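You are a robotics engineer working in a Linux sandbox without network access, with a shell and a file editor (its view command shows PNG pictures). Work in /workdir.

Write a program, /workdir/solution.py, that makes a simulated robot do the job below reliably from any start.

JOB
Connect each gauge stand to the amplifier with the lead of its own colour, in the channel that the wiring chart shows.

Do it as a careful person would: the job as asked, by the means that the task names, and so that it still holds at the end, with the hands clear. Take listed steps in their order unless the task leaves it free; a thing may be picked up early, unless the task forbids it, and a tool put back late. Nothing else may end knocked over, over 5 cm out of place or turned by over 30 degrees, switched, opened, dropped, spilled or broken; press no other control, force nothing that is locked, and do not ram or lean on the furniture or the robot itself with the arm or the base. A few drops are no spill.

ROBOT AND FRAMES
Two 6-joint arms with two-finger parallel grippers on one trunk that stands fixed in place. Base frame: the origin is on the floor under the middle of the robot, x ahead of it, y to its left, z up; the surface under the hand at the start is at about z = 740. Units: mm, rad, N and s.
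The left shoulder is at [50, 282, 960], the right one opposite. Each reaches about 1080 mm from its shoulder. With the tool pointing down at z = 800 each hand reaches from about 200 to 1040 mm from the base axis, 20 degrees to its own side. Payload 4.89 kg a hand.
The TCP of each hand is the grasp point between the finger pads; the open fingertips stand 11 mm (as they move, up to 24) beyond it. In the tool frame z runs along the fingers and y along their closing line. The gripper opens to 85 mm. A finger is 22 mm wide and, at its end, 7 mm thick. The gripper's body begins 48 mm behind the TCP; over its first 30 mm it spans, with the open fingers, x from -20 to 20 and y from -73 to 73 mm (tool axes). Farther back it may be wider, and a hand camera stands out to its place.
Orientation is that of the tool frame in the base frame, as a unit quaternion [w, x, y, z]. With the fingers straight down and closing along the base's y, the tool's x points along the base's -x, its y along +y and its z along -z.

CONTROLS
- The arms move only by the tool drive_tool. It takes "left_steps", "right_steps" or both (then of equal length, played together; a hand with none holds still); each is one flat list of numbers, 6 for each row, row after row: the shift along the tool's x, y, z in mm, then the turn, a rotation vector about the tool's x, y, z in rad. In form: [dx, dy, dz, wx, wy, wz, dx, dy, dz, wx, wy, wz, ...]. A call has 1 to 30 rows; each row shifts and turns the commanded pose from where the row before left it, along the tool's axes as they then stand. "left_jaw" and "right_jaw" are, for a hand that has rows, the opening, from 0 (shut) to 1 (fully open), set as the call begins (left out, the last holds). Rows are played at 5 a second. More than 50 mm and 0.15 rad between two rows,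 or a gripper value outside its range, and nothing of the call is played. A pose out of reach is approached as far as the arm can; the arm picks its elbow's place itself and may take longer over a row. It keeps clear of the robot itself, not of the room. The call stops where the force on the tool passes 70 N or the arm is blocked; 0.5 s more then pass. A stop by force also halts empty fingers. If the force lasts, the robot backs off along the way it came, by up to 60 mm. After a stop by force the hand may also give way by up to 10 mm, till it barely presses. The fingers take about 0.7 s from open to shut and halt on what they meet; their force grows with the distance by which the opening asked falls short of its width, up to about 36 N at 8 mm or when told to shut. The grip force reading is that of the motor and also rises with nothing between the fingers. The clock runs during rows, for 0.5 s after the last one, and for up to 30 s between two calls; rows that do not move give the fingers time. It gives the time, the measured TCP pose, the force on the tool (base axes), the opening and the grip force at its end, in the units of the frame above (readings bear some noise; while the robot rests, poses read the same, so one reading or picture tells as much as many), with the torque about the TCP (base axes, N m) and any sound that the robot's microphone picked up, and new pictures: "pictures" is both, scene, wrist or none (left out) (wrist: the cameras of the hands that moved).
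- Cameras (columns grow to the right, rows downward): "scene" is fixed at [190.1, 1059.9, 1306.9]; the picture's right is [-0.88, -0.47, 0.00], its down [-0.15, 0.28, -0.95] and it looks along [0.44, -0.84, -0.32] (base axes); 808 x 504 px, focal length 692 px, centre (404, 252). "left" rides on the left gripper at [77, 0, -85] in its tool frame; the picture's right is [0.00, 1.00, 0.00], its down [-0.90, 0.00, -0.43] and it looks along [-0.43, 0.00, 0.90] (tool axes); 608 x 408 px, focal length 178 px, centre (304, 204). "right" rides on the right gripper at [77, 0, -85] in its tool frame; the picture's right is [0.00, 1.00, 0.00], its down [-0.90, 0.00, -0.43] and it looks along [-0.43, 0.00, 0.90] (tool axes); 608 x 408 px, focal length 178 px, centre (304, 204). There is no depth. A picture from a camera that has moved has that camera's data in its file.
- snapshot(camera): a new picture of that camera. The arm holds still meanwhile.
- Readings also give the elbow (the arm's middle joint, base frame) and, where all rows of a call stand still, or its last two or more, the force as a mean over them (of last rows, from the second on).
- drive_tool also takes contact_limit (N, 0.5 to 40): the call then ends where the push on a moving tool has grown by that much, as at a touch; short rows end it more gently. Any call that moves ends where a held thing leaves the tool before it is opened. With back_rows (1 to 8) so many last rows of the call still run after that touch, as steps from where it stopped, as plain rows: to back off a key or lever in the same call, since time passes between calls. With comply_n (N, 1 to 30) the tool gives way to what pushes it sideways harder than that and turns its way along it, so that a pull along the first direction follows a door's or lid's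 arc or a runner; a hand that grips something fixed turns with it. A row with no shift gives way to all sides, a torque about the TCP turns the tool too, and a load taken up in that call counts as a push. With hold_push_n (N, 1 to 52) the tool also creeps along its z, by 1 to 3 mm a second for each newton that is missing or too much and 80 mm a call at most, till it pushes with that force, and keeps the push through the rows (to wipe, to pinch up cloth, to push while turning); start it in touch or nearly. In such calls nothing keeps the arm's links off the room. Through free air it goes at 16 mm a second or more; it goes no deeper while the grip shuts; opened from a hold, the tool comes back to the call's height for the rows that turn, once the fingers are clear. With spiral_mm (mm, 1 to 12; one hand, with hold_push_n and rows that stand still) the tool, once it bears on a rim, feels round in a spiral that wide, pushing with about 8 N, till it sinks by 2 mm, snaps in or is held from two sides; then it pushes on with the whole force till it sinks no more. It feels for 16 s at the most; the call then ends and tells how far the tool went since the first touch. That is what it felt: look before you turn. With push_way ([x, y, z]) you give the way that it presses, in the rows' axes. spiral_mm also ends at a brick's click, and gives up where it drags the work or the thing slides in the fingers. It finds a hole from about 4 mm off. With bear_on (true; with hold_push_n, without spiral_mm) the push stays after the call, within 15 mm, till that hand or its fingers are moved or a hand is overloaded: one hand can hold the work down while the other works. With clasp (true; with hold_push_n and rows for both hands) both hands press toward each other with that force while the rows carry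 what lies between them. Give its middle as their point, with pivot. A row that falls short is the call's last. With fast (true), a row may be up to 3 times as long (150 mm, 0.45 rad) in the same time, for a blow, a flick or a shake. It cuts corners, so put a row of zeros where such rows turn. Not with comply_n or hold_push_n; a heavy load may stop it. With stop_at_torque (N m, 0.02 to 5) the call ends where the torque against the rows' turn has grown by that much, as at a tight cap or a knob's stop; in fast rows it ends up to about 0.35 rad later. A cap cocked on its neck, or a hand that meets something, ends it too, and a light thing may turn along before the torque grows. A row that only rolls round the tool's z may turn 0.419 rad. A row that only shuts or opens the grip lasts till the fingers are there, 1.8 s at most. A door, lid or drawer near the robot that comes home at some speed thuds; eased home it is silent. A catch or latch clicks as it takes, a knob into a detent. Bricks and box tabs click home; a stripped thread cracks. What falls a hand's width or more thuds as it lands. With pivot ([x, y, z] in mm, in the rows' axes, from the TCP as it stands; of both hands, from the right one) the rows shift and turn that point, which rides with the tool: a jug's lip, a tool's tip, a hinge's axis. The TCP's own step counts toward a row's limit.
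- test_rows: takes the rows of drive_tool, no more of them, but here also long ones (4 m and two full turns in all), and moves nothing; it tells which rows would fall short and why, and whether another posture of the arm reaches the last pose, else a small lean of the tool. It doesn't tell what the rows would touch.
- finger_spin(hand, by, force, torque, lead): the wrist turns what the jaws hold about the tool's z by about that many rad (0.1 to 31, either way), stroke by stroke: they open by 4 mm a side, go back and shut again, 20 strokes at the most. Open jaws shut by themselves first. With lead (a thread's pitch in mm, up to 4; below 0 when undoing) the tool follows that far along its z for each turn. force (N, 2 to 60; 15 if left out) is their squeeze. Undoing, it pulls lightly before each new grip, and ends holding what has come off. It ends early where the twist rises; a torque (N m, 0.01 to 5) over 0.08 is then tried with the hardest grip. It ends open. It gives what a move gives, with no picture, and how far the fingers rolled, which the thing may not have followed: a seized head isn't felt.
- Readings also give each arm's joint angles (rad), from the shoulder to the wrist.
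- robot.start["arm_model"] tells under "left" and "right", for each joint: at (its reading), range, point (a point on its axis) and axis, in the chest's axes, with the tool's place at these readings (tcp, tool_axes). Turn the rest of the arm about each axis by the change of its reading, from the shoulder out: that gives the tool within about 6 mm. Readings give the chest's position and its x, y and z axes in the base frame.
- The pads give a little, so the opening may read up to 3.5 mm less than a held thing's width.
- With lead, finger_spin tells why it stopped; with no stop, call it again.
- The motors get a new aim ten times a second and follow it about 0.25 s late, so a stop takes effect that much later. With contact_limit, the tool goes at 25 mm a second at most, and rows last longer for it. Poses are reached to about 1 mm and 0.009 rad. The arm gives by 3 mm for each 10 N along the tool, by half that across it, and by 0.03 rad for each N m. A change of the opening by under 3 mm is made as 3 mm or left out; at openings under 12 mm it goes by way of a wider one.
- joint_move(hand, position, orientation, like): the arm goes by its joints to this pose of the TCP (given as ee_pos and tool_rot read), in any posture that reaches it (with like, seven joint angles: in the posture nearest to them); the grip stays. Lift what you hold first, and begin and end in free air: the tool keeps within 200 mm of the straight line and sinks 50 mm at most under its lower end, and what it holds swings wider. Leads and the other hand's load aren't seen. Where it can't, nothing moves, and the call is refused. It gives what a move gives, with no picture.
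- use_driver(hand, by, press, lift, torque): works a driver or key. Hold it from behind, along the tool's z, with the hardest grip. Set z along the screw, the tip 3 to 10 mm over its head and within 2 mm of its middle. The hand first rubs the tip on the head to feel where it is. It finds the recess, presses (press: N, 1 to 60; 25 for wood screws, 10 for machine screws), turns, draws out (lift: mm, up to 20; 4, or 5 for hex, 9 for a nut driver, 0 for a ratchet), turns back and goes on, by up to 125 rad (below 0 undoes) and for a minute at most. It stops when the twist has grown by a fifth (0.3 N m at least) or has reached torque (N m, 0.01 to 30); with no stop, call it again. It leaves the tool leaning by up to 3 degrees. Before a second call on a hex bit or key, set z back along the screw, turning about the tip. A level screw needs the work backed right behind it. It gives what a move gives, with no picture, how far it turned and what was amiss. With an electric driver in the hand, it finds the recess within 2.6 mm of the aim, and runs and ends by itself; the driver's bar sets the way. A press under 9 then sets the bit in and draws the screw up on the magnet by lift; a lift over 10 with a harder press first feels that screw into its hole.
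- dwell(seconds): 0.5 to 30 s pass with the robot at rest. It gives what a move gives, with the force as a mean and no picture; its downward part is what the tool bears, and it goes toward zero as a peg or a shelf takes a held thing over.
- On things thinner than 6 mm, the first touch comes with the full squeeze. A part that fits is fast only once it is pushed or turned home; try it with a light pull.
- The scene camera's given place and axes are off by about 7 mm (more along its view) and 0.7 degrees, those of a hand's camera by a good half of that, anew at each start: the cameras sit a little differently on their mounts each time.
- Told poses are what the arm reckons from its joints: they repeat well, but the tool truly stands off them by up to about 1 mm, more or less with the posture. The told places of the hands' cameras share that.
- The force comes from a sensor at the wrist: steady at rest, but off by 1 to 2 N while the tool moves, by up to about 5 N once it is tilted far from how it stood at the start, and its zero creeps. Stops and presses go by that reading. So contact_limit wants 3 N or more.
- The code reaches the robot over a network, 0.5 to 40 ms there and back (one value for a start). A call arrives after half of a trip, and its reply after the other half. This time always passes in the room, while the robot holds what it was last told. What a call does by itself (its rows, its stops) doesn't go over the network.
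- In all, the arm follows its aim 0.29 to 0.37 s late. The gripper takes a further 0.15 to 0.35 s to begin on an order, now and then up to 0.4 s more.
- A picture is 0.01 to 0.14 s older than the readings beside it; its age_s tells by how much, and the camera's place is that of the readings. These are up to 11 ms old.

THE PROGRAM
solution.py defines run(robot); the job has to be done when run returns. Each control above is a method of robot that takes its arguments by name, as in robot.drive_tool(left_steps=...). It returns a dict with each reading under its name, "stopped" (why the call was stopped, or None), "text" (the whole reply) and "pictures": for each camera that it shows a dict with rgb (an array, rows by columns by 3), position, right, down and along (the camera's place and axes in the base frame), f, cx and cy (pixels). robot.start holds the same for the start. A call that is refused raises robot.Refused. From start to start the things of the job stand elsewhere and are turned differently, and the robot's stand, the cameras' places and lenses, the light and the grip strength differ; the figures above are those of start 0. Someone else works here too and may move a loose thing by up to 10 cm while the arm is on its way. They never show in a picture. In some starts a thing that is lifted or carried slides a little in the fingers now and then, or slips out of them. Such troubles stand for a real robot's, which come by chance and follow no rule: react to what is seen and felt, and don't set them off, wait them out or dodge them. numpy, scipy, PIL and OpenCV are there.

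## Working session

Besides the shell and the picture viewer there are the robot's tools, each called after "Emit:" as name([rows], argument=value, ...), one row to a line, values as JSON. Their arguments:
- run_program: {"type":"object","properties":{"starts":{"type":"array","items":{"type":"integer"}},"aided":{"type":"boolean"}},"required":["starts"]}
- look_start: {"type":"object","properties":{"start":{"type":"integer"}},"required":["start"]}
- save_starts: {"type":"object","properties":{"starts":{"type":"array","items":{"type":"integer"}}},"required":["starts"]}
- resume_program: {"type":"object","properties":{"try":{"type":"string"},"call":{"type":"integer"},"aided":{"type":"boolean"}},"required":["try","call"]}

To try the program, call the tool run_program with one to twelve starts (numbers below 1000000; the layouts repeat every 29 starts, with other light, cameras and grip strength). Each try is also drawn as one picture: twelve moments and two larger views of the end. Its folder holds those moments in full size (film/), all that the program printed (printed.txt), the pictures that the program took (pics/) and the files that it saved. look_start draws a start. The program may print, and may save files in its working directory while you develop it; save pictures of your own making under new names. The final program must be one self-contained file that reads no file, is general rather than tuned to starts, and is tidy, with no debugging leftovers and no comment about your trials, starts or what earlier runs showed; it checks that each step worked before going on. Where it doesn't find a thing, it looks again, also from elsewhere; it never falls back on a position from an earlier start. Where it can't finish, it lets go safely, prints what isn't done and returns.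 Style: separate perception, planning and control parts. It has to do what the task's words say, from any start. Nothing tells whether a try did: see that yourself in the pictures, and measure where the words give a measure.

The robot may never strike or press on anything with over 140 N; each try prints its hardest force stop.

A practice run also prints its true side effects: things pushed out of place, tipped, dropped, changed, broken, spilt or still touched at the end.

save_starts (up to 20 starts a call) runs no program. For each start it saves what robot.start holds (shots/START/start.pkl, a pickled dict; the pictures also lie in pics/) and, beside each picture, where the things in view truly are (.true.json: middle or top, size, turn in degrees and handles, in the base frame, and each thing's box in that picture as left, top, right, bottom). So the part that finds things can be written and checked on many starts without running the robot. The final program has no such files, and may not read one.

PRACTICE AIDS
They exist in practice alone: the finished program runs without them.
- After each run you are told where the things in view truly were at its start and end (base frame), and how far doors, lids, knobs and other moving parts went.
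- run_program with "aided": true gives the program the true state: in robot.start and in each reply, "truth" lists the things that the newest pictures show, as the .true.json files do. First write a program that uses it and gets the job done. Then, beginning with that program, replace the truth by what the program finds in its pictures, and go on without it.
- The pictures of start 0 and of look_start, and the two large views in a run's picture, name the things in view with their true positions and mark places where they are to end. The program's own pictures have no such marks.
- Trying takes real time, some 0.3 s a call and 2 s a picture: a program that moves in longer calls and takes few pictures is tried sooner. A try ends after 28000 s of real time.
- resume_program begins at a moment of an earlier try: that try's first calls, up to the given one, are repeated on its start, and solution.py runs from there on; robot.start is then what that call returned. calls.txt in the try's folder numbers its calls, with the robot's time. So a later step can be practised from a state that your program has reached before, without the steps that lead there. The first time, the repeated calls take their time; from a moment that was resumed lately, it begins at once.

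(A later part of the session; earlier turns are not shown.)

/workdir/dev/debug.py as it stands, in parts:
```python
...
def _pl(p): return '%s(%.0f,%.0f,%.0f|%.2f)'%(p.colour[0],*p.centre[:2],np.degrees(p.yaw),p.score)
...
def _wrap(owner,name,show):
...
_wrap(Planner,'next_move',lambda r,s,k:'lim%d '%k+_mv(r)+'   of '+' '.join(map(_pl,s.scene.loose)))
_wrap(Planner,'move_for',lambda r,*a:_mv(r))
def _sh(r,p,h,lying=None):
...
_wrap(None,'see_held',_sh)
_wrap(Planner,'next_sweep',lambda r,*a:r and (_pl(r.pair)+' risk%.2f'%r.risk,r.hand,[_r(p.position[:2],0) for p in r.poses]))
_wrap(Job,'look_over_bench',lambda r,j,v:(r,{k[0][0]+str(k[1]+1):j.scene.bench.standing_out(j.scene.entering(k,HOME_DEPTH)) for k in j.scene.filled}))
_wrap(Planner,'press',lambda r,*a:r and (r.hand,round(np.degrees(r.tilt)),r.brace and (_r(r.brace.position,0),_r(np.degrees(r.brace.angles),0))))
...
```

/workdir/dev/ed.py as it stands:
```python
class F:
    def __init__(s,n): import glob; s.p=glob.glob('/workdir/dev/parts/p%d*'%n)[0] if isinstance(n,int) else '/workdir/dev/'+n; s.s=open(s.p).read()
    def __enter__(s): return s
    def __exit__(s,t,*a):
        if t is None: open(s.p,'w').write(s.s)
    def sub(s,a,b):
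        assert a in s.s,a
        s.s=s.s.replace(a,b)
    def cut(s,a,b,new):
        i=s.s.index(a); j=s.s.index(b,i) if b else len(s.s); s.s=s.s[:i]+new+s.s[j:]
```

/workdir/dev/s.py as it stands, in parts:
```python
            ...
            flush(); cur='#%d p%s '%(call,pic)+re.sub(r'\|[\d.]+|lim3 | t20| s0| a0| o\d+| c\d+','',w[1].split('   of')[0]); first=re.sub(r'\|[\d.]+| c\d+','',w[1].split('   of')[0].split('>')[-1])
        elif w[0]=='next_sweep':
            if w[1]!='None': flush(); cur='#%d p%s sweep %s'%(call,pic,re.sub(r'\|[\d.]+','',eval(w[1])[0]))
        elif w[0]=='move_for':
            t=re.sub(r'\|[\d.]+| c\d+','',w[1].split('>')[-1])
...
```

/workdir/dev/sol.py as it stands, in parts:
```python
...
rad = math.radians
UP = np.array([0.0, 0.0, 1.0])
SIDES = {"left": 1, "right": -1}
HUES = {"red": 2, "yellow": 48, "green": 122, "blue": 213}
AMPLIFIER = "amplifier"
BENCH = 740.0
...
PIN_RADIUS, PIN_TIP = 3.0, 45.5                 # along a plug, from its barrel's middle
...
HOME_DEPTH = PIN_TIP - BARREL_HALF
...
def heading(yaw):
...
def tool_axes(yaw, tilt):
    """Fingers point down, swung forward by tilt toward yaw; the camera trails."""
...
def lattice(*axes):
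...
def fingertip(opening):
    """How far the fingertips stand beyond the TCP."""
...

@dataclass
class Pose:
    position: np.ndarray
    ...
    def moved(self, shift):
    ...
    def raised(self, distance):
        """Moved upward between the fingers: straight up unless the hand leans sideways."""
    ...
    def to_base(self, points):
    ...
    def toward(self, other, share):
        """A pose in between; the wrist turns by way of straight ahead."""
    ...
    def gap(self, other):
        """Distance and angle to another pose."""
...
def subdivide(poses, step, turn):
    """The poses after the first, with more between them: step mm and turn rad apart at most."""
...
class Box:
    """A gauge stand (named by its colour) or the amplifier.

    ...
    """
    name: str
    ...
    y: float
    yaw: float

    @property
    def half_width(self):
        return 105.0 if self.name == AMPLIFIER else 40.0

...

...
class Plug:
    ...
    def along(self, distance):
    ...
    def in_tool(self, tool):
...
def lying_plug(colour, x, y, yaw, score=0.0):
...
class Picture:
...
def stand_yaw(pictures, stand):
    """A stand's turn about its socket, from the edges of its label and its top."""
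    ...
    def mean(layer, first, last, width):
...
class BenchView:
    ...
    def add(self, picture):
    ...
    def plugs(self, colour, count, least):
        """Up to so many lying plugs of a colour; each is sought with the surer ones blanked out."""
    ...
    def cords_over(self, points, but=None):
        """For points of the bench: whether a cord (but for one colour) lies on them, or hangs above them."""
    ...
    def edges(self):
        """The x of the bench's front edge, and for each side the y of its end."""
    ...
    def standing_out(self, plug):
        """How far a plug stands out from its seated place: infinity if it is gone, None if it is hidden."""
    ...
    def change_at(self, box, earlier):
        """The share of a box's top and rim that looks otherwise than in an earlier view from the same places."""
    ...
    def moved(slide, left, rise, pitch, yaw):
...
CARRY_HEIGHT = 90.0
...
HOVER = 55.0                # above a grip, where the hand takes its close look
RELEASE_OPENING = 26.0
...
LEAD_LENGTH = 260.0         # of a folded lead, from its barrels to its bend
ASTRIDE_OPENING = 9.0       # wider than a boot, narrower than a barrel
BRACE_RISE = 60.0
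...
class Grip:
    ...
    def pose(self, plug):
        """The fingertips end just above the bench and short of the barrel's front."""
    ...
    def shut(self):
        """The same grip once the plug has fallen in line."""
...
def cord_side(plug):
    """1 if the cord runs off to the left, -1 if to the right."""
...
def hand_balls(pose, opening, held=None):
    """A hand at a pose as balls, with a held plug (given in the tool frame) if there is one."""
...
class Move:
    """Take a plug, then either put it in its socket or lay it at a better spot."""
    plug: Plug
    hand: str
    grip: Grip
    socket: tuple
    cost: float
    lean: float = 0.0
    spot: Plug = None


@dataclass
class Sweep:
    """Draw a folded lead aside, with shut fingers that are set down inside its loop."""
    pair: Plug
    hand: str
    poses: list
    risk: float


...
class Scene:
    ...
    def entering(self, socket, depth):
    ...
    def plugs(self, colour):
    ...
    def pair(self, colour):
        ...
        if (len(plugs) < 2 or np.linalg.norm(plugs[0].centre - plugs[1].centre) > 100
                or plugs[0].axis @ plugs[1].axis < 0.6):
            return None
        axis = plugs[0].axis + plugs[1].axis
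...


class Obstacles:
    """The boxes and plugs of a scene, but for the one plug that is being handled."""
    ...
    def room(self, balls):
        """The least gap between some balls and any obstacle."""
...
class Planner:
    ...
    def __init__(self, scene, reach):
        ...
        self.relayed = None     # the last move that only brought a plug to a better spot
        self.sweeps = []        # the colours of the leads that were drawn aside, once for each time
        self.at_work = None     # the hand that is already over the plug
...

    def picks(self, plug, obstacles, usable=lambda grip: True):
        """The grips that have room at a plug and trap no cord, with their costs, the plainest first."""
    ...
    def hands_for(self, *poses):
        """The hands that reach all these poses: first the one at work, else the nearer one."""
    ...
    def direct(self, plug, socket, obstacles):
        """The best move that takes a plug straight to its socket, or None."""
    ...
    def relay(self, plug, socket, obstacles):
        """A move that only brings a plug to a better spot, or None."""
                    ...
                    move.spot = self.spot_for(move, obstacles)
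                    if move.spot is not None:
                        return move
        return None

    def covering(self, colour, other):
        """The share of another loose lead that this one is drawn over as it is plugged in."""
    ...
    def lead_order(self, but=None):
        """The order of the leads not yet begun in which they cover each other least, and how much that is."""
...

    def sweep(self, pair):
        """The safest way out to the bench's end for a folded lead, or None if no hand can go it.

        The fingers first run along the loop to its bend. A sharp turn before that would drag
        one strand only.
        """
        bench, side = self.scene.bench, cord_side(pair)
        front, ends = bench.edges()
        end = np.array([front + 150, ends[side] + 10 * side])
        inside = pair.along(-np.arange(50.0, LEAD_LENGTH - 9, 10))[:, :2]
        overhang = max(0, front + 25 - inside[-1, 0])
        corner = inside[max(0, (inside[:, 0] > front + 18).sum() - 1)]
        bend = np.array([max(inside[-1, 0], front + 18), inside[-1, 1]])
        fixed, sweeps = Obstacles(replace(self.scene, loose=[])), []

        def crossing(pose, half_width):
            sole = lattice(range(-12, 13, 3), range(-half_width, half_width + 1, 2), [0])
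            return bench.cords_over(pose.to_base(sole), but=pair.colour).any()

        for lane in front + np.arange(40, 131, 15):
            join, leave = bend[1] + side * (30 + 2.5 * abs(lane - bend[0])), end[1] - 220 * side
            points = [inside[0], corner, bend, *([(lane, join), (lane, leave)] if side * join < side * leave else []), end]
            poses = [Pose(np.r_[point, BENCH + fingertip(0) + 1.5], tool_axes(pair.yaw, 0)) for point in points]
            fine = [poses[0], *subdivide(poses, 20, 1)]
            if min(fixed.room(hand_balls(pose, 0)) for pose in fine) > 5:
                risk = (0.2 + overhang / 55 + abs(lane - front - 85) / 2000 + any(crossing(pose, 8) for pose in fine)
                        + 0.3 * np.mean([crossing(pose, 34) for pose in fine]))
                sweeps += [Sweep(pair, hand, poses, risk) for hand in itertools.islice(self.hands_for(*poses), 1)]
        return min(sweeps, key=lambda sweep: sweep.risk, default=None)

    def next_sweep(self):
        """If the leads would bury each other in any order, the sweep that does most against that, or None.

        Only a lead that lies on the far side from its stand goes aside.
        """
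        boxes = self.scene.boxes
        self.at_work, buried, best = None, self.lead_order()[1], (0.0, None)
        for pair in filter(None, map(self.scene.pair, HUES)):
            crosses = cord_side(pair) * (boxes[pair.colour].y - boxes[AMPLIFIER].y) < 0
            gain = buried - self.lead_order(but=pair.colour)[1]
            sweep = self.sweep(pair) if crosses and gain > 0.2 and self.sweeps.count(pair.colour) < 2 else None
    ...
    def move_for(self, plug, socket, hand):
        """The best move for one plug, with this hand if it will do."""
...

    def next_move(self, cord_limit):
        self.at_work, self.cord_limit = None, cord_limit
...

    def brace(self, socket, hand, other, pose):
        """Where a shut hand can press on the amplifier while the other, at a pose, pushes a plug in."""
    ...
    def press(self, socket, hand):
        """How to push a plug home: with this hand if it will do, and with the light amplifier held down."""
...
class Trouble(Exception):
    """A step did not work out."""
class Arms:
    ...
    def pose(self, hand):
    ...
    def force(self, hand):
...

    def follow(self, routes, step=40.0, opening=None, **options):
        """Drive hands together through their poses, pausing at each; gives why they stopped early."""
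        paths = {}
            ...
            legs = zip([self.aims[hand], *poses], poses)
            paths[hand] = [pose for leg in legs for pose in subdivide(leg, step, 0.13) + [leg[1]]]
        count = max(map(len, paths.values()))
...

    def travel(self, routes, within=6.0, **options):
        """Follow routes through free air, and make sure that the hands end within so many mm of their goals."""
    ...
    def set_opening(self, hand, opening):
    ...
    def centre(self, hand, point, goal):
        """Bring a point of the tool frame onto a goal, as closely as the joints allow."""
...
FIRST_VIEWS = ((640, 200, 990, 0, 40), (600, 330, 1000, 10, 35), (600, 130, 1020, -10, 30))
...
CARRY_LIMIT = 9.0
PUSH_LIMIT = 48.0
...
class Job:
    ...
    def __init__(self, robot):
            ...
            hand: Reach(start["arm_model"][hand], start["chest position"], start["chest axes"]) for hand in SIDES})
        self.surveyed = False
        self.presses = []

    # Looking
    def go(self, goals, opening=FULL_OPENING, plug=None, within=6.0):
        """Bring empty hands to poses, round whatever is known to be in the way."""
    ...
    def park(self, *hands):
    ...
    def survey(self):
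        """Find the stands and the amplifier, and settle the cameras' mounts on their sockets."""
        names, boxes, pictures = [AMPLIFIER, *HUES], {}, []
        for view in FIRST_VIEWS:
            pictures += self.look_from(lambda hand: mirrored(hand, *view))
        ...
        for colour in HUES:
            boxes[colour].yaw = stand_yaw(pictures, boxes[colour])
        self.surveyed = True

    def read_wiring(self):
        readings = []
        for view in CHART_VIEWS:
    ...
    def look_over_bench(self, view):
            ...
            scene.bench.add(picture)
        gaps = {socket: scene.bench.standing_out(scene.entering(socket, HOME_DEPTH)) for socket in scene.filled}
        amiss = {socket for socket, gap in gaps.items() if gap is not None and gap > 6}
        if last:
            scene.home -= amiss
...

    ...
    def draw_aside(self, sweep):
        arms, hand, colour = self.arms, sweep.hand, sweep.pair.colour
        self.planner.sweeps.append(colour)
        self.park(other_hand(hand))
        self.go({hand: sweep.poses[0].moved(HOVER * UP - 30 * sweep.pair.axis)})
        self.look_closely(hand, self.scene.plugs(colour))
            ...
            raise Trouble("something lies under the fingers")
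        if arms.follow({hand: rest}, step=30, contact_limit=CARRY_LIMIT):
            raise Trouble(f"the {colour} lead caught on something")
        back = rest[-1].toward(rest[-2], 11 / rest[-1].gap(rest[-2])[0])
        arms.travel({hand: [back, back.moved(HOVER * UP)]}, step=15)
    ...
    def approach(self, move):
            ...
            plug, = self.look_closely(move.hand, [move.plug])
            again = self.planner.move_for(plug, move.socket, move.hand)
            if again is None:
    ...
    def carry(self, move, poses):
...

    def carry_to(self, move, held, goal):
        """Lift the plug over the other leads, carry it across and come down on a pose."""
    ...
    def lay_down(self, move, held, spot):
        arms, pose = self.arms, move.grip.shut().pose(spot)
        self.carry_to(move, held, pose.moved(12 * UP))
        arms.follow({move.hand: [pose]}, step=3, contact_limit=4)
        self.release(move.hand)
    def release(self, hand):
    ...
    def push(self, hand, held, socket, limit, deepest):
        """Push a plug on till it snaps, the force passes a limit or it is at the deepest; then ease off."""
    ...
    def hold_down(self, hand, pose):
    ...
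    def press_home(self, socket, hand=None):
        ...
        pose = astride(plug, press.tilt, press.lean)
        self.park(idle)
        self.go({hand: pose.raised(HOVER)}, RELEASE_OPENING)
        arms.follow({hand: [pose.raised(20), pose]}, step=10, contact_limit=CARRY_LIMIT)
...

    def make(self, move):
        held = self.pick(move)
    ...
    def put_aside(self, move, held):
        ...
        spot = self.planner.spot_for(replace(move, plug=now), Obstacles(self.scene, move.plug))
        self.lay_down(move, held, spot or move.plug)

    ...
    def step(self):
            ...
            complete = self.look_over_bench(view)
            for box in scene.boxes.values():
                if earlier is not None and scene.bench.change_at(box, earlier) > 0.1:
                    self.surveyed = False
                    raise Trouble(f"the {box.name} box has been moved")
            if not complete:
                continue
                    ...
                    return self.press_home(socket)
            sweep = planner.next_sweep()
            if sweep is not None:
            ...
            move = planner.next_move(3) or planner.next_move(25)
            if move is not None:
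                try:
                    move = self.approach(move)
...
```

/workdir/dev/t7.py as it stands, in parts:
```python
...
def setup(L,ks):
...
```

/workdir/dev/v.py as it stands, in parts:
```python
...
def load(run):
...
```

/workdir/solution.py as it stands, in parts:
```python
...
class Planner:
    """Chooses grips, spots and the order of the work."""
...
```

View /workdir/dev/m0.png

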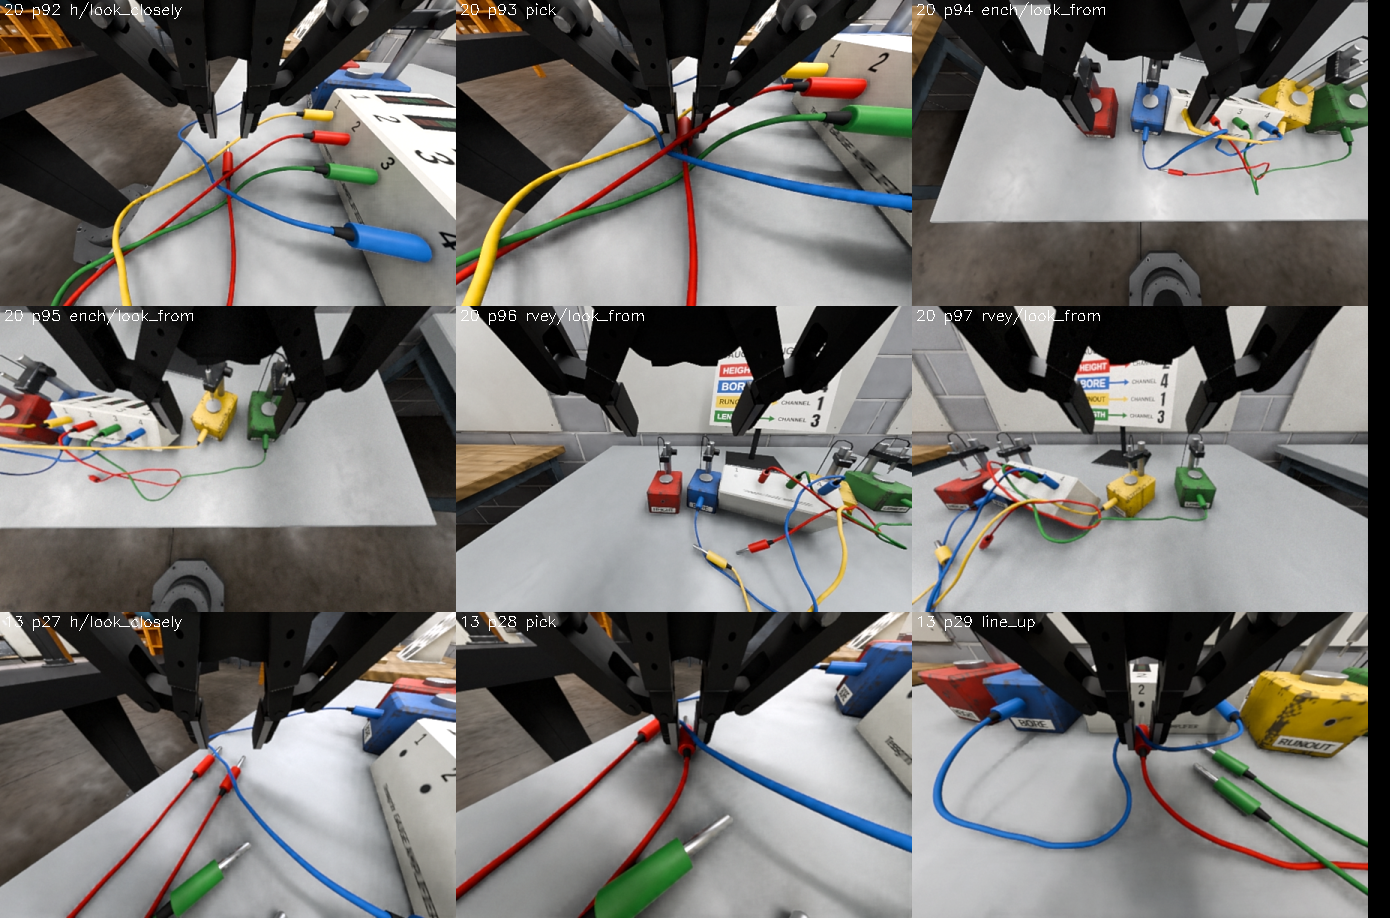

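```bash
cd /workdir/dev; grep -n "draw_aside\|next_sweep\|TROUBLE" ../runs/015_start3/notes.txt | head -34 | cut -c1-215; python t16.py 2>&1 | cut -c1-170; cat build.sh
```

```text
28:next_sweep [0.7s] ('y(686,103,-82|0.00) risk0.20', 'left', [[679.0, 153.0], [649.0, 351.0], [649.0, 351.0], [772.0, 664.0]])
29:   #24 t30.1 rt50 draw_aside/park/go R[498.3, -448.5, 1001.2] F[0.5, 0.5, 0.4] w85.3 e2.6/0.007  
30:   #25 t31.2 rt52 draw_aside/park/go R[500.2, -450.2, 1000.7] F[-0.4, 0.3, 1.0] w85.3 e0.8/0.005  
31:   #26 t34.5 rt54 draw_aside/go L[674.7, 182.0, 819.2] F[0.5, -0.1, 0.5] w85.3 e1.3/0.006  
32:   #27 pic14 left draw_aside/look_closely
33:   #28 t36.8 rt58 draw_aside/go L[679.7, 149.5, 819.0] F[0.2, 0.1, -0.3] w0.0 e1.5/0.006  
34:   #29 t38.3 rt60 draw_aside L[679.9, 149.5, 779.4] F[0.5, 0.0, 0.0] w0.0 e1.2/0.006  
35:   #30 t40.2 rt61 draw_aside L[680.1, 149.5, 764.4] F[0.6, 0.5, 0.6] w0.0 e1.3/0.006  
36:   #31 t49.9 rt74 draw_aside L[654.0, 352.2, 764.0] F[0.4, 0.5, -0.4] w0.0 e1.7/0.006  stopped in row 11 (left hand): the force on the tool changed by as much as was asked; the commanded pose now lies on the row'
37:TROUBLE the yellow lead caught on something
45:next_sweep [0.7s] ('y(683,132,-86|0.00) risk0.20', 'left', [[679.0, 182.0], [665.0, 382.0], [665.0, 382.0], [770.0, 664.0]])
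46:   #38 t63.2 rt91 draw_aside/park/go R[500.1, -449.9, 1000.0] F[0.3, 0.1, -0.1] w85.3 e0.1/0.006  
47:   #39 t66.5 rt94 draw_aside/go L[678.0, 212.0, 820.4] F[0.1, 0.7, 0.4] w85.3 e0.7/0.010  
48:   #40 pic17 left draw_aside/look_closely
49:   #41 t68.2 rt97 draw_aside/go L[679.8, 179.4, 820.2] F[0.3, -0.2, 0.1] w0.0 e0.4/0.008  
50:   #42 t69.6 rt98 draw_aside L[679.7, 179.3, 780.1] F[-0.3, 0.0, 0.3] w0.0 e0.5/0.008  
51:   #43 t71.5 rt100 draw_aside L[679.9, 179.3, 765.3] F[0.4, 0.5, 0.2] w0.0 e0.5/0.008  
52:   #44 t84.3 rt123 draw_aside L[692.6, 455.0, 764.2] F[0.1, 0.6, 0.0] w0.0 e1.2/0.008  stopped in row 14 (left hand): the force on the tool changed by as much as was asked; the commanded pose now lies on the row'
53:TROUBLE the yellow lead caught on something
61:next_sweep [0.3s] ('r(680,-88,72|0.00) risk0.98', 'right', [[664.0, -136.0], [639.0, -212.0], [638.0, -326.0], [705.0, -523.0], [705.0, -542.0], [770.0, -762.0]])
62:   #51 t97.7 rt140 draw_aside/park/go L[500.7, 451.8, 998.4] F[1.1, -0.3, -0.4] w85.3 e2.5/0.010  
63:   #52 t98.8 rt142 draw_aside/park/go L[500.4, 449.2, 999.3] F[0.1, 0.4, -0.1] w85.3 e1.1/0.005  
64:   #53 t101.7 rt143 draw_aside/go R[655.0, -163.4, 820.8] F[0.2, 0.3, 0.3] w85.3 e1.1/0.006  
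65:   #54 pic20 right draw_aside/look_closely
66:   #55 t104.1 rt147 draw_aside/go R[663.6, -133.6, 820.9] F[-0.3, 0.2, 0.6] w0.0 e1.4/0.005  
67:   #56 t105.5 rt148 draw_aside R[664.2, -133.7, 781.4] F[-0.8, 0.6, 0.6] w0.0 e1.5/0.006  
68:   #57 t107.4 rt150 draw_aside R[664.3, -133.6, 766.2] F[-0.1, 0.4, 0.2] w0.0 e1.4/0.005  
69:   #58 t135.2 rt220 draw_aside R[770.8, -760.4, 764.1] F[0.0, 0.2, 0.4] w0.0 e2.2/0.006  
70:   #59 t137.3 rt224 draw_aside R[767.4, -750.2, 819.7] F[-0.4, 0.0, -0.2] w0.0 e1.5/0.005  
75:next_sweep [0.0s] None
124:next_sweep [0.0s] None
171:next_sweep [0.0s] None
215:next_sweep [0.0s] None
294:next_sweep [0.0s] None
012_start5 1.48 r:1.42/0.75 y:0.99/1.30  SWEEP r gybr 0.07 {}
013_start0 1.52 r:0.76/0.20 y:1.17/0.20  SWEEP y SWEEP r bgyr 0.05 {'a1': [14, 0, 14, 0]}
013_start16 1.97 r:1.55/0.20 y:1.27/0.27  SWEEP r SWEEP y gbyr 0.03 {}
013_start8 1.85 r:1.68/0.29 y:1.25/None  SWEEP r gybr 0.18 {}
014_start1 1.14 r:1.03/0.81 y:0.79/1.63  SWEEP r gybr 0.12 {}
014_start10 1.71 r:1.28/1.58 y:1.24/0.20  SWEEP y brgy 0.48 {'g1': [14, 14, 14, 14]}
014_start12 1.69 r:1.32/1.33 y:1.17/0.24  SWEEP y brgy 0.53 {}
014_start14 2.02 r:1.59/0.94 y:1.28/0.20  SWEEP y brgy 0.75 {'r1': [-14, -14, -14, -14]}
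014_start21 1.63 r:1.22/0.20 y:0.96/0.20  SWEEP r SWEEP y gbyr 0.07 {}
014_start23 1.85 r:1.28/0.20 y:1.12/0.20  SWEEP r SWEEP y gbyr 0.11 {'g1': [27, 27, 27, 27]}
014_start25 1.53 r:1.20/0.20 y:0.73/0.20  SWEEP r SWEEP y gbyr 0.03 {}
014_start26 1.76 r:1.61/1.29 y:1.23/0.22  SWEEP y brgy 0.54 {}
014_start3 1.86 r:1.49/1.02 y:1.07/0.20  SWEEP y brgy 0.80 {}
014_start6 2.14 r:1.80/0.20 y:1.06/0.20  SWEEP r SWEEP y gbyr 0.03 {}
014_start7 2.12 r:1.58/0.22 y:1.27/0.20  SWEEP r SWEEP y gbyr 0.10 {}
014_start9 1.61 r:1.19/0.45 y:1.16/1.25  SWEEP r bgyr 0.43 {}
#!/bin/bash
cd /workdir/dev; cat parts/p*.py > sol.py
[ "$1" = dbg ] && cat sol.py debug.py > ../solution.py
[ "$1" = final ] && cp sol.py ../solution.py
python3 -c "import sol"
```

```bash
cd /workdir/dev; cp -r parts parts_v15; cat > e6.py <<'EOF'
from ed import F
with F(0) as f:
    f.sub('''    yaw: float

    @property
    def half_width''','''    yaw: float
    rough: bool = False     # placed without a sight of a socket

    @property
    def half_width''')
with F(5) as f:
    f.sub('''ASTRIDE_OPENING =''','''HANGING_LENGTH = 555.0      # of a lead that hangs from a plug, down to the tip of its other pin
ASTRIDE_OPENING =''')
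    f.cut('''    """Take a plug, then either put''','''@dataclass
class Sweep''','''    """Take a plug, then either put it in its socket or lay it at a better spot.

    With a way, the whole lead is hoisted along those poses and laid out anew.
    """
    plug: Plug
    hand: str
    grip: Grip
    socket: tuple
    cost: float
    lean: float = 0.0
    spot: Plug = None
    way: list = None


''')
    f.sub('''    poses: list
    risk: float
''','''    poses: list
''')
    f.sub('''> 100
                or plugs[0].axis @ plugs[1].axis < 0.6):''','''> 150
                or plugs[0].axis @ plugs[1].axis < 0.5):''')
    f.sub('''        self.sweeps = []        # the colours of the leads that were drawn aside, once for each time''',
          '''        self.cleared = []       # the colours of the leads that were put aside, once for each time''')
    f.cut('''    def sweep(self, pair):''','''    def next_move(self''','''    def sweep(self, pair):
        """A free way out to the bench's end for a folded lead that lies on the bench, or None.

        The fingers first run along the loop to its bend. A sharp turn before that would drag
        one strand only.
        """
        bench, side = self.scene.bench, cord_side(pair)
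        front, ends = bench.edges()
        start, bend = pair.along(np.array([-50.0, 10 - LEAD_LENGTH]))[:, :2]
        end = np.array([front + 150, ends[side] + 10 * side])
        if bend[0] < front + 12:
            return None
        fixed, sweeps = Obstacles(replace(self.scene, loose=[])), []

        def crossing(pose, half_width):
            sole = lattice(range(-12, 13, 3), range(-half_width, half_width + 1, 2), [0])
            return bench.cords_over(pose.to_base(sole), but=pair.colour).any()

        for lane in front + np.arange(40, 131, 15):
            join, leave = bend[1] + side * (30 + 2.5 * abs(lane - bend[0])), end[1] - 220 * side
            points = [start, bend, *([(lane, join), (lane, leave)] if side * join < side * leave else []), end]
            poses = [Pose(np.r_[point, BENCH + fingertip(0) + 2], tool_axes(pair.yaw, 0)) for point in points]
            fine = [poses[0], *subdivide(poses, 20, 1)]
            if min(fixed.room(hand_balls(pose, 0)) for pose in fine) > 5 and not any(crossing(pose, 8) for pose in fine):
                cost = abs(lane - front - 85) + 600 * np.mean([crossing(pose, 34) for pose in fine])
                sweeps += [(cost, Sweep(pair, hand, poses)) for hand in itertools.islice(self.hands_for(*poses), 1)]
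        return min(sweeps, key=lambda entry: entry[0])[1] if sweeps else None

    def hoist(self, plug, obstacles):
        """A move that lifts a lead clear of all others by one plug and lays it out at the bench's end, or None."""
        side = cord_side(plug)
        front, ends = self.scene.bench.edges()
        track = np.array([(175, 265), (175, 75), (145, 30), (105, 30), (75, 75), (75, 245)]) * [1, -side] + [front, ends[side]]
        laid = np.r_[0, np.cumsum(np.linalg.norm(np.diff(track, axis=0), axis=1))]
        spot, yaw = lying_plug(plug.colour, *track[-1], -side * math.pi / 2), -side * rad(20)

        def over(point, height):
            return Pose(np.r_[point, BENCH + height] + 45 * heading(yaw), tool_axes(yaw, rad(60)))

        for cost, grip in itertools.islice(self.picks(plug, obstacles, lambda grip: grip.can_insert), 10):
            way = [over((front + 120, plug.along(-LEAD_LENGTH / 3)[1]), HANGING_LENGTH + 80),
                   over(track[0], HANGING_LENGTH + 80)]
            down = grip.shut().pose(spot)
            for point, share in zip(track, laid / laid[-1]):
                low = down.moved(np.r_[point - track[-1], 12])
                way.append(over(point, HANGING_LENGTH).toward(low, share))
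            pick = grip.pose(plug)
            if min(obstacles.room(hand_balls(pose, grip.opening)) for pose in way) > 10:
                for hand in self.hands_for(pick, pick.moved(CARRY_HEIGHT * UP), *way):
                    return Move(plug, hand, grip, (plug.colour, 0), cost, spot=spot, way=way)
        return None

    def next_clearing(self):
        """If the leads would bury each other in any order, the sweep or hoist that does most against that.

        Only a lead that lies on the far side from its stand goes aside.
        """
        scene, buried = self.scene, self.lead_order()[1]
        self.at_work, self.cord_limit = None, 3
        gains = [(buried - self.lead_order(but=pair.colour)[1], pair) for pair in filter(None, map(scene.pair, HUES))
                 if cord_side(pair) * (scene.boxes[pair.colour].y - scene.boxes[AMPLIFIER].y) < 0]
        for gain, pair in sorted(gains, key=lambda entry: -entry[0]):
            if gain > 0.2 and self.cleared.count(pair.colour) < 3:
                hoists = (self.hoist(plug, Obstacles(scene, plug)) for plug in scene.plugs(pair.colour))
                way = self.sweep(pair) or min(filter(None, hoists), key=lambda move: move.cost, default=None)
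                if way is not None:
                    return way
        return None

    def replan(self, move, plug):
        """A move anew for its plug as that is now seen, with the same hand if it will do."""
        self.at_work = move.hand
        obstacles = Obstacles(self.scene, plug)
        if move.way:
            return self.hoist(plug, obstacles)
        return self.direct(plug, move.socket, obstacles) or self.relay(plug, move.socket, obstacles)

''')
with F(7) as f:
    f.sub('''        self.surveyed = False
        self.presses = []''','''        self.surveyed = False
        self.moved = set()      # the boxes that have been seen to move since the last survey
        self.presses = []''')
    f.cut('''        names, boxes, pictures = [AMPLIFIER''','''        for view in FIRST_VIEWS:''','''        names, boxes, pictures, old = [AMPLIFIER, *HUES], {}, [], self.scene.boxes
''')
    f.sub('''            boxes[colour].yaw = stand_yaw(pictures, boxes[colour])
        self.surveyed = True''','''            boxes[colour].yaw = stand_yaw(pictures, boxes[colour])
        for name, box in old.items():
            if all((name, index) in self.scene.filled for index in range(len(box.offsets))):
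                boxes[name] = replace(boxes[name], rough=True) if name in self.moved else box
        self.surveyed, self.moved = True, set()''')
    f.sub('''        gaps = {socket: scene.bench.standing_out(scene.entering(socket, HOME_DEPTH)) for socket in scene.filled}
''','''        gaps = {socket: scene.bench.standing_out(scene.entering(socket, HOME_DEPTH))
                for socket in scene.filled if not scene.boxes[socket[0]].rough}
''')
    f.sub('''        self.planner.sweeps.append(colour)
''','')
    f.cut('''        if arms.follow({hand: rest}, step=30''','''        back = rest[-1]''','''        ahead = subdivide(sweep.poses, 30, 1)
        for rise in (0, 0.7, 1.4):
            if not arms.follow({hand: [pose.moved(rise * UP) for pose in ahead]}, contact_limit=CARRY_LIMIT, pause=False):
                break
            if np.linalg.norm(arms.force(hand)[:2]) > 5:
                raise Trouble(f"the {colour} lead caught on something")
            ahead = ahead[np.argmin([pose.gap(arms.pose(hand))[0] for pose in ahead]):]
''')
    f.sub("self.planner.move_for(plug, move.socket, move.hand)","self.planner.replan(move, plug)")
    f.sub('''    def carry_to(self, move, held, goal):''','''    def draw_out(self, move):
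        """If a cord lies on the plug ahead of the fingers, slide the plug back from under it."""
        places = np.arange(PIN_TIP + 2, move.grip.along + 8, -2)
        covered = places[self.scene.bench.cords_over(move.plug.along(places))]
        if len(covered):
            self.carry(move, [self.arms.aims[move.hand].moved(UP - (PIN_TIP + 20 - covered[-1]) * move.plug.axis)])

    def carry_to(self, move, held, goal):''')
    f.sub('''        self.carry_to(move, held, pose.moved(12 * UP))
''','''        if move.way:
            self.carry(move, [arms.aims[move.hand].moved(CARRY_HEIGHT * UP), *move.way])
        else:
            self.carry_to(move, held, pose.moved(12 * UP))
''')
    f.cut('''        self.park(idle)
        self.go({hand: pose.raised(HOVER)}''','''    def make(self''','''        self.park(*(SIDES if press.brace else [idle]))
        if press.brace:
            self.hold_down(idle, press.brace)
        self.go({hand: pose.raised(HOVER)}, RELEASE_OPENING)
        arms.follow({hand: [pose.raised(20), pose]}, step=10, contact_limit=CARRY_LIMIT)
        arms.centre(hand, np.zeros(3), pose.position)
        arms.snapped = False
        for opening, limit in ((ASTRIDE_OPENING, 6), (0, PUSH_LIMIT)):
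            arms.set_opening(hand, opening)
            self.push(hand, plug.in_tool(pose), socket, limit, HOME_DEPTH + 5)
        if arms.snapped:
            scene.home.add(socket)
        self.release(hand)
        if press.brace:
            arms.travel({idle: [press.brace.moved(BRACE_RISE * UP)]}, step=15)
            self.park(hand)
            self.park(idle)
        if not arms.snapped:
            self.surveyed = False
            raise Trouble(f"the {plug.colour} plug did not snap home")

''')
    f.sub('''        try:
            if move.spot is not None:
                self.lay_down(move, held, move.spot)
                self.planner.relayed = move
''','''        try:
            self.draw_out(move)
            if move.spot is not None:
                self.lay_down(move, held, move.spot)
                self.planner.relayed = None if move.way else move
''')
    f.sub('''        self.lay_down(move, held, spot or move.plug)''','''        self.lay_down(replace(move, way=None), held, spot or move.plug)''')
    f.cut('''            for box in scene.boxes.values():
                if earlier''','''            if not complete:''','''            if earlier is not None:
                self.moved = {name for name, box in scene.boxes.items() if scene.bench.change_at(box, earlier) > 0.1}
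            if self.moved:
                self.surveyed = False
                raise Trouble("moved: " + ", ".join(self.moved))
''')
    f.cut('''            sweep = planner.next_sweep()''','''            if move is not None:
                try:''','''            move = planner.next_clearing()
            if move is not None:
                planner.cleared.append(move.plug.colour)
            if isinstance(move, Sweep):
                return self.draw_aside(move)
            move = move or planner.next_move(3) or planner.next_move(25)
''')
    f.sub("sweep.hand, sweep.pair.colour","sweep.hand, sweep.plug.colour"); f.sub("30 * sweep.pair.axis","30 * sweep.plug.axis")
with F(5) as f:
    f.sub('''    pair: Plug
    hand: str''','''    plug: Plug      # midway between the lead's two
    hand: str''')
with F(6) as f:
    f.sub('''step=40.0, opening=None, **options):
        """Drive hands together through their poses, pausing at each; gives why they stopped early."""''','''step=40.0, opening=None, pause=True, **options):
        """Drive hands together through their poses; gives why they stopped early."""''')
    f.sub("subdivide(leg, step, 0.13) + [leg[1]]]","subdivide(leg, step, 0.13) + [leg[1]] * pause]")
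with F('debug.py') as f:
    f.sub("_wrap(Planner,'move_for'","_wrap(Planner,'replan'")
    f.cut("_wrap(Planner,'next_sweep'","_wrap(Job,'look_over_bench'","""_wrap(Planner,'next_clearing',lambda r,*a:r and ('sweep ' if isinstance(r,Sweep) else 'hoist ')+r.hand[0].upper()+' '+_pl(r.plug))
""")
with F('s.py') as f:
    f.sub("w[0]=='next_sweep'","w[0]=='next_clearing'"); f.sub("""'#%d p%s sweep %s'%(call,pic,re.sub(r'\\|[\\d.]+','',eval(w[1])[0]))""","""'#%d p%s %s'%(call,pic,re.sub(r'\\|[\\d.]+','',w[1]))""")
    f.sub("w[0]=='move_for'","w[0]=='replan'")
EOF
python e6.py && ./build.sh dbg
cat > t16.py <<'EOF'
from t7 import *
from t7 import _pl,_mv
from multiprocessing import Pool
def one(run):
    L=load(run); k=[k for k,e in enumerate(L) if e['who'].startswith(('choose','look_over'))][0]
    sc,pl=setup(L,[k,k+1]); o,c=pl.lead_order(); out=run+' %.2f'%c
    for _ in range(4):
        t=time.time(); w=pl.next_clearing()
        if w is None: break
        out+=' %s %s%s[%.0fs]'%('sweep' if isinstance(w,Sweep) else 'HOIST',w.hand[0].upper(),w.plug.colour[0],time.time()-t)
        side=cord_side(w.plug); fr,ends=sc.bench.edges()
        sc.loose=[p for p in sc.loose if p.colour!=w.plug.colour]+[lying_plug(w.plug.colour,fr+95+dx,ends[side]-side*240,-side*rad(95)) for dx in (-21,21)]
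    o,c=pl.lead_order(); return out+' '+''.join(x[0] for x in o)+' %.2f'%c
runs={d.split('start')[1]:d[14:] for d in sorted(glob.glob('/workdir/runs/01[3-9]_*'))}
with Pool(4) as p: print('\n'.join(p.map(one,runs.values())))
EOF
nproc; OMP_NUM_THREADS=1 python t16.py
```

```text
2
013_start0 1.52 sweep Ly[1s] sweep Rr[1s] bgyr 0.05
013_start16 1.97 sweep Rr[1s] sweep Ly[1s] gbyr 0.03
013_start8 1.85 sweep Rr[0s] gybr 0.18
015_start1 1.15 HOIST Rr[0s] gybr 0.12
015_start10 1.71 HOIST Rr[0s] sweep Ly[1s] gbyr 0.04
015_start12 1.70 HOIST Rr[0s] sweep Ly[0s] gbyr 0.02
015_start14 2.02 HOIST Rr[0s] sweep Ly[0s] gbyr 0.03
014_start21 1.63 sweep Rr[1s] sweep Ly[1s] gbyr 0.07
014_start23 1.85 sweep Rr[1s] sweep Ly[1s] gbyr 0.11
014_start25 1.53 sweep Rr[1s] sweep Ly[1s] gbyr 0.03
015_start26 1.76 HOIST Rr[1s] gybr 0.17
015_start3 1.87 HOIST Rr[0s] sweep Ly[1s] gbyr 0.04
014_start6 2.14 sweep Rr[1s] sweep Ly[1s] gbyr 0.03
014_start7 2.12 sweep Rr[0s] sweep Ly[0s] gbyr 0.10
015_start9 1.61 HOIST Rr[0s] HOIST Ly[0s] bgyr 0.09
015_start13 2.15 HOIST Rr[1s] sweep Ly[1s] gbyr 0.10
015_start15 1.28 HOIST Rr[0s] gybr 0.18
015_start18 1.76 HOIST Rr[0s] sweep Ly[0s] gbyr 0.02
015_start20 1.26 HOIST Rr[0s] HOIST Ly[0s] gbyr 0.02
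015_start5 1.49 HOIST Rr[0s] gybr 0.07
```

```bash
cd /workdir/dev; sed -i 's/if gain > 0.2 and self.cleared/if gain > 0.03 and self.cleared/' parts/p5*; ./build.sh dbg; cat >> ../solution.py <<'EOF'
def _stop(self,k): raise _J[0].arms.robot.Refused('test end')
Planner.next_move=_stop
EOF
```

```text
(no output)
```

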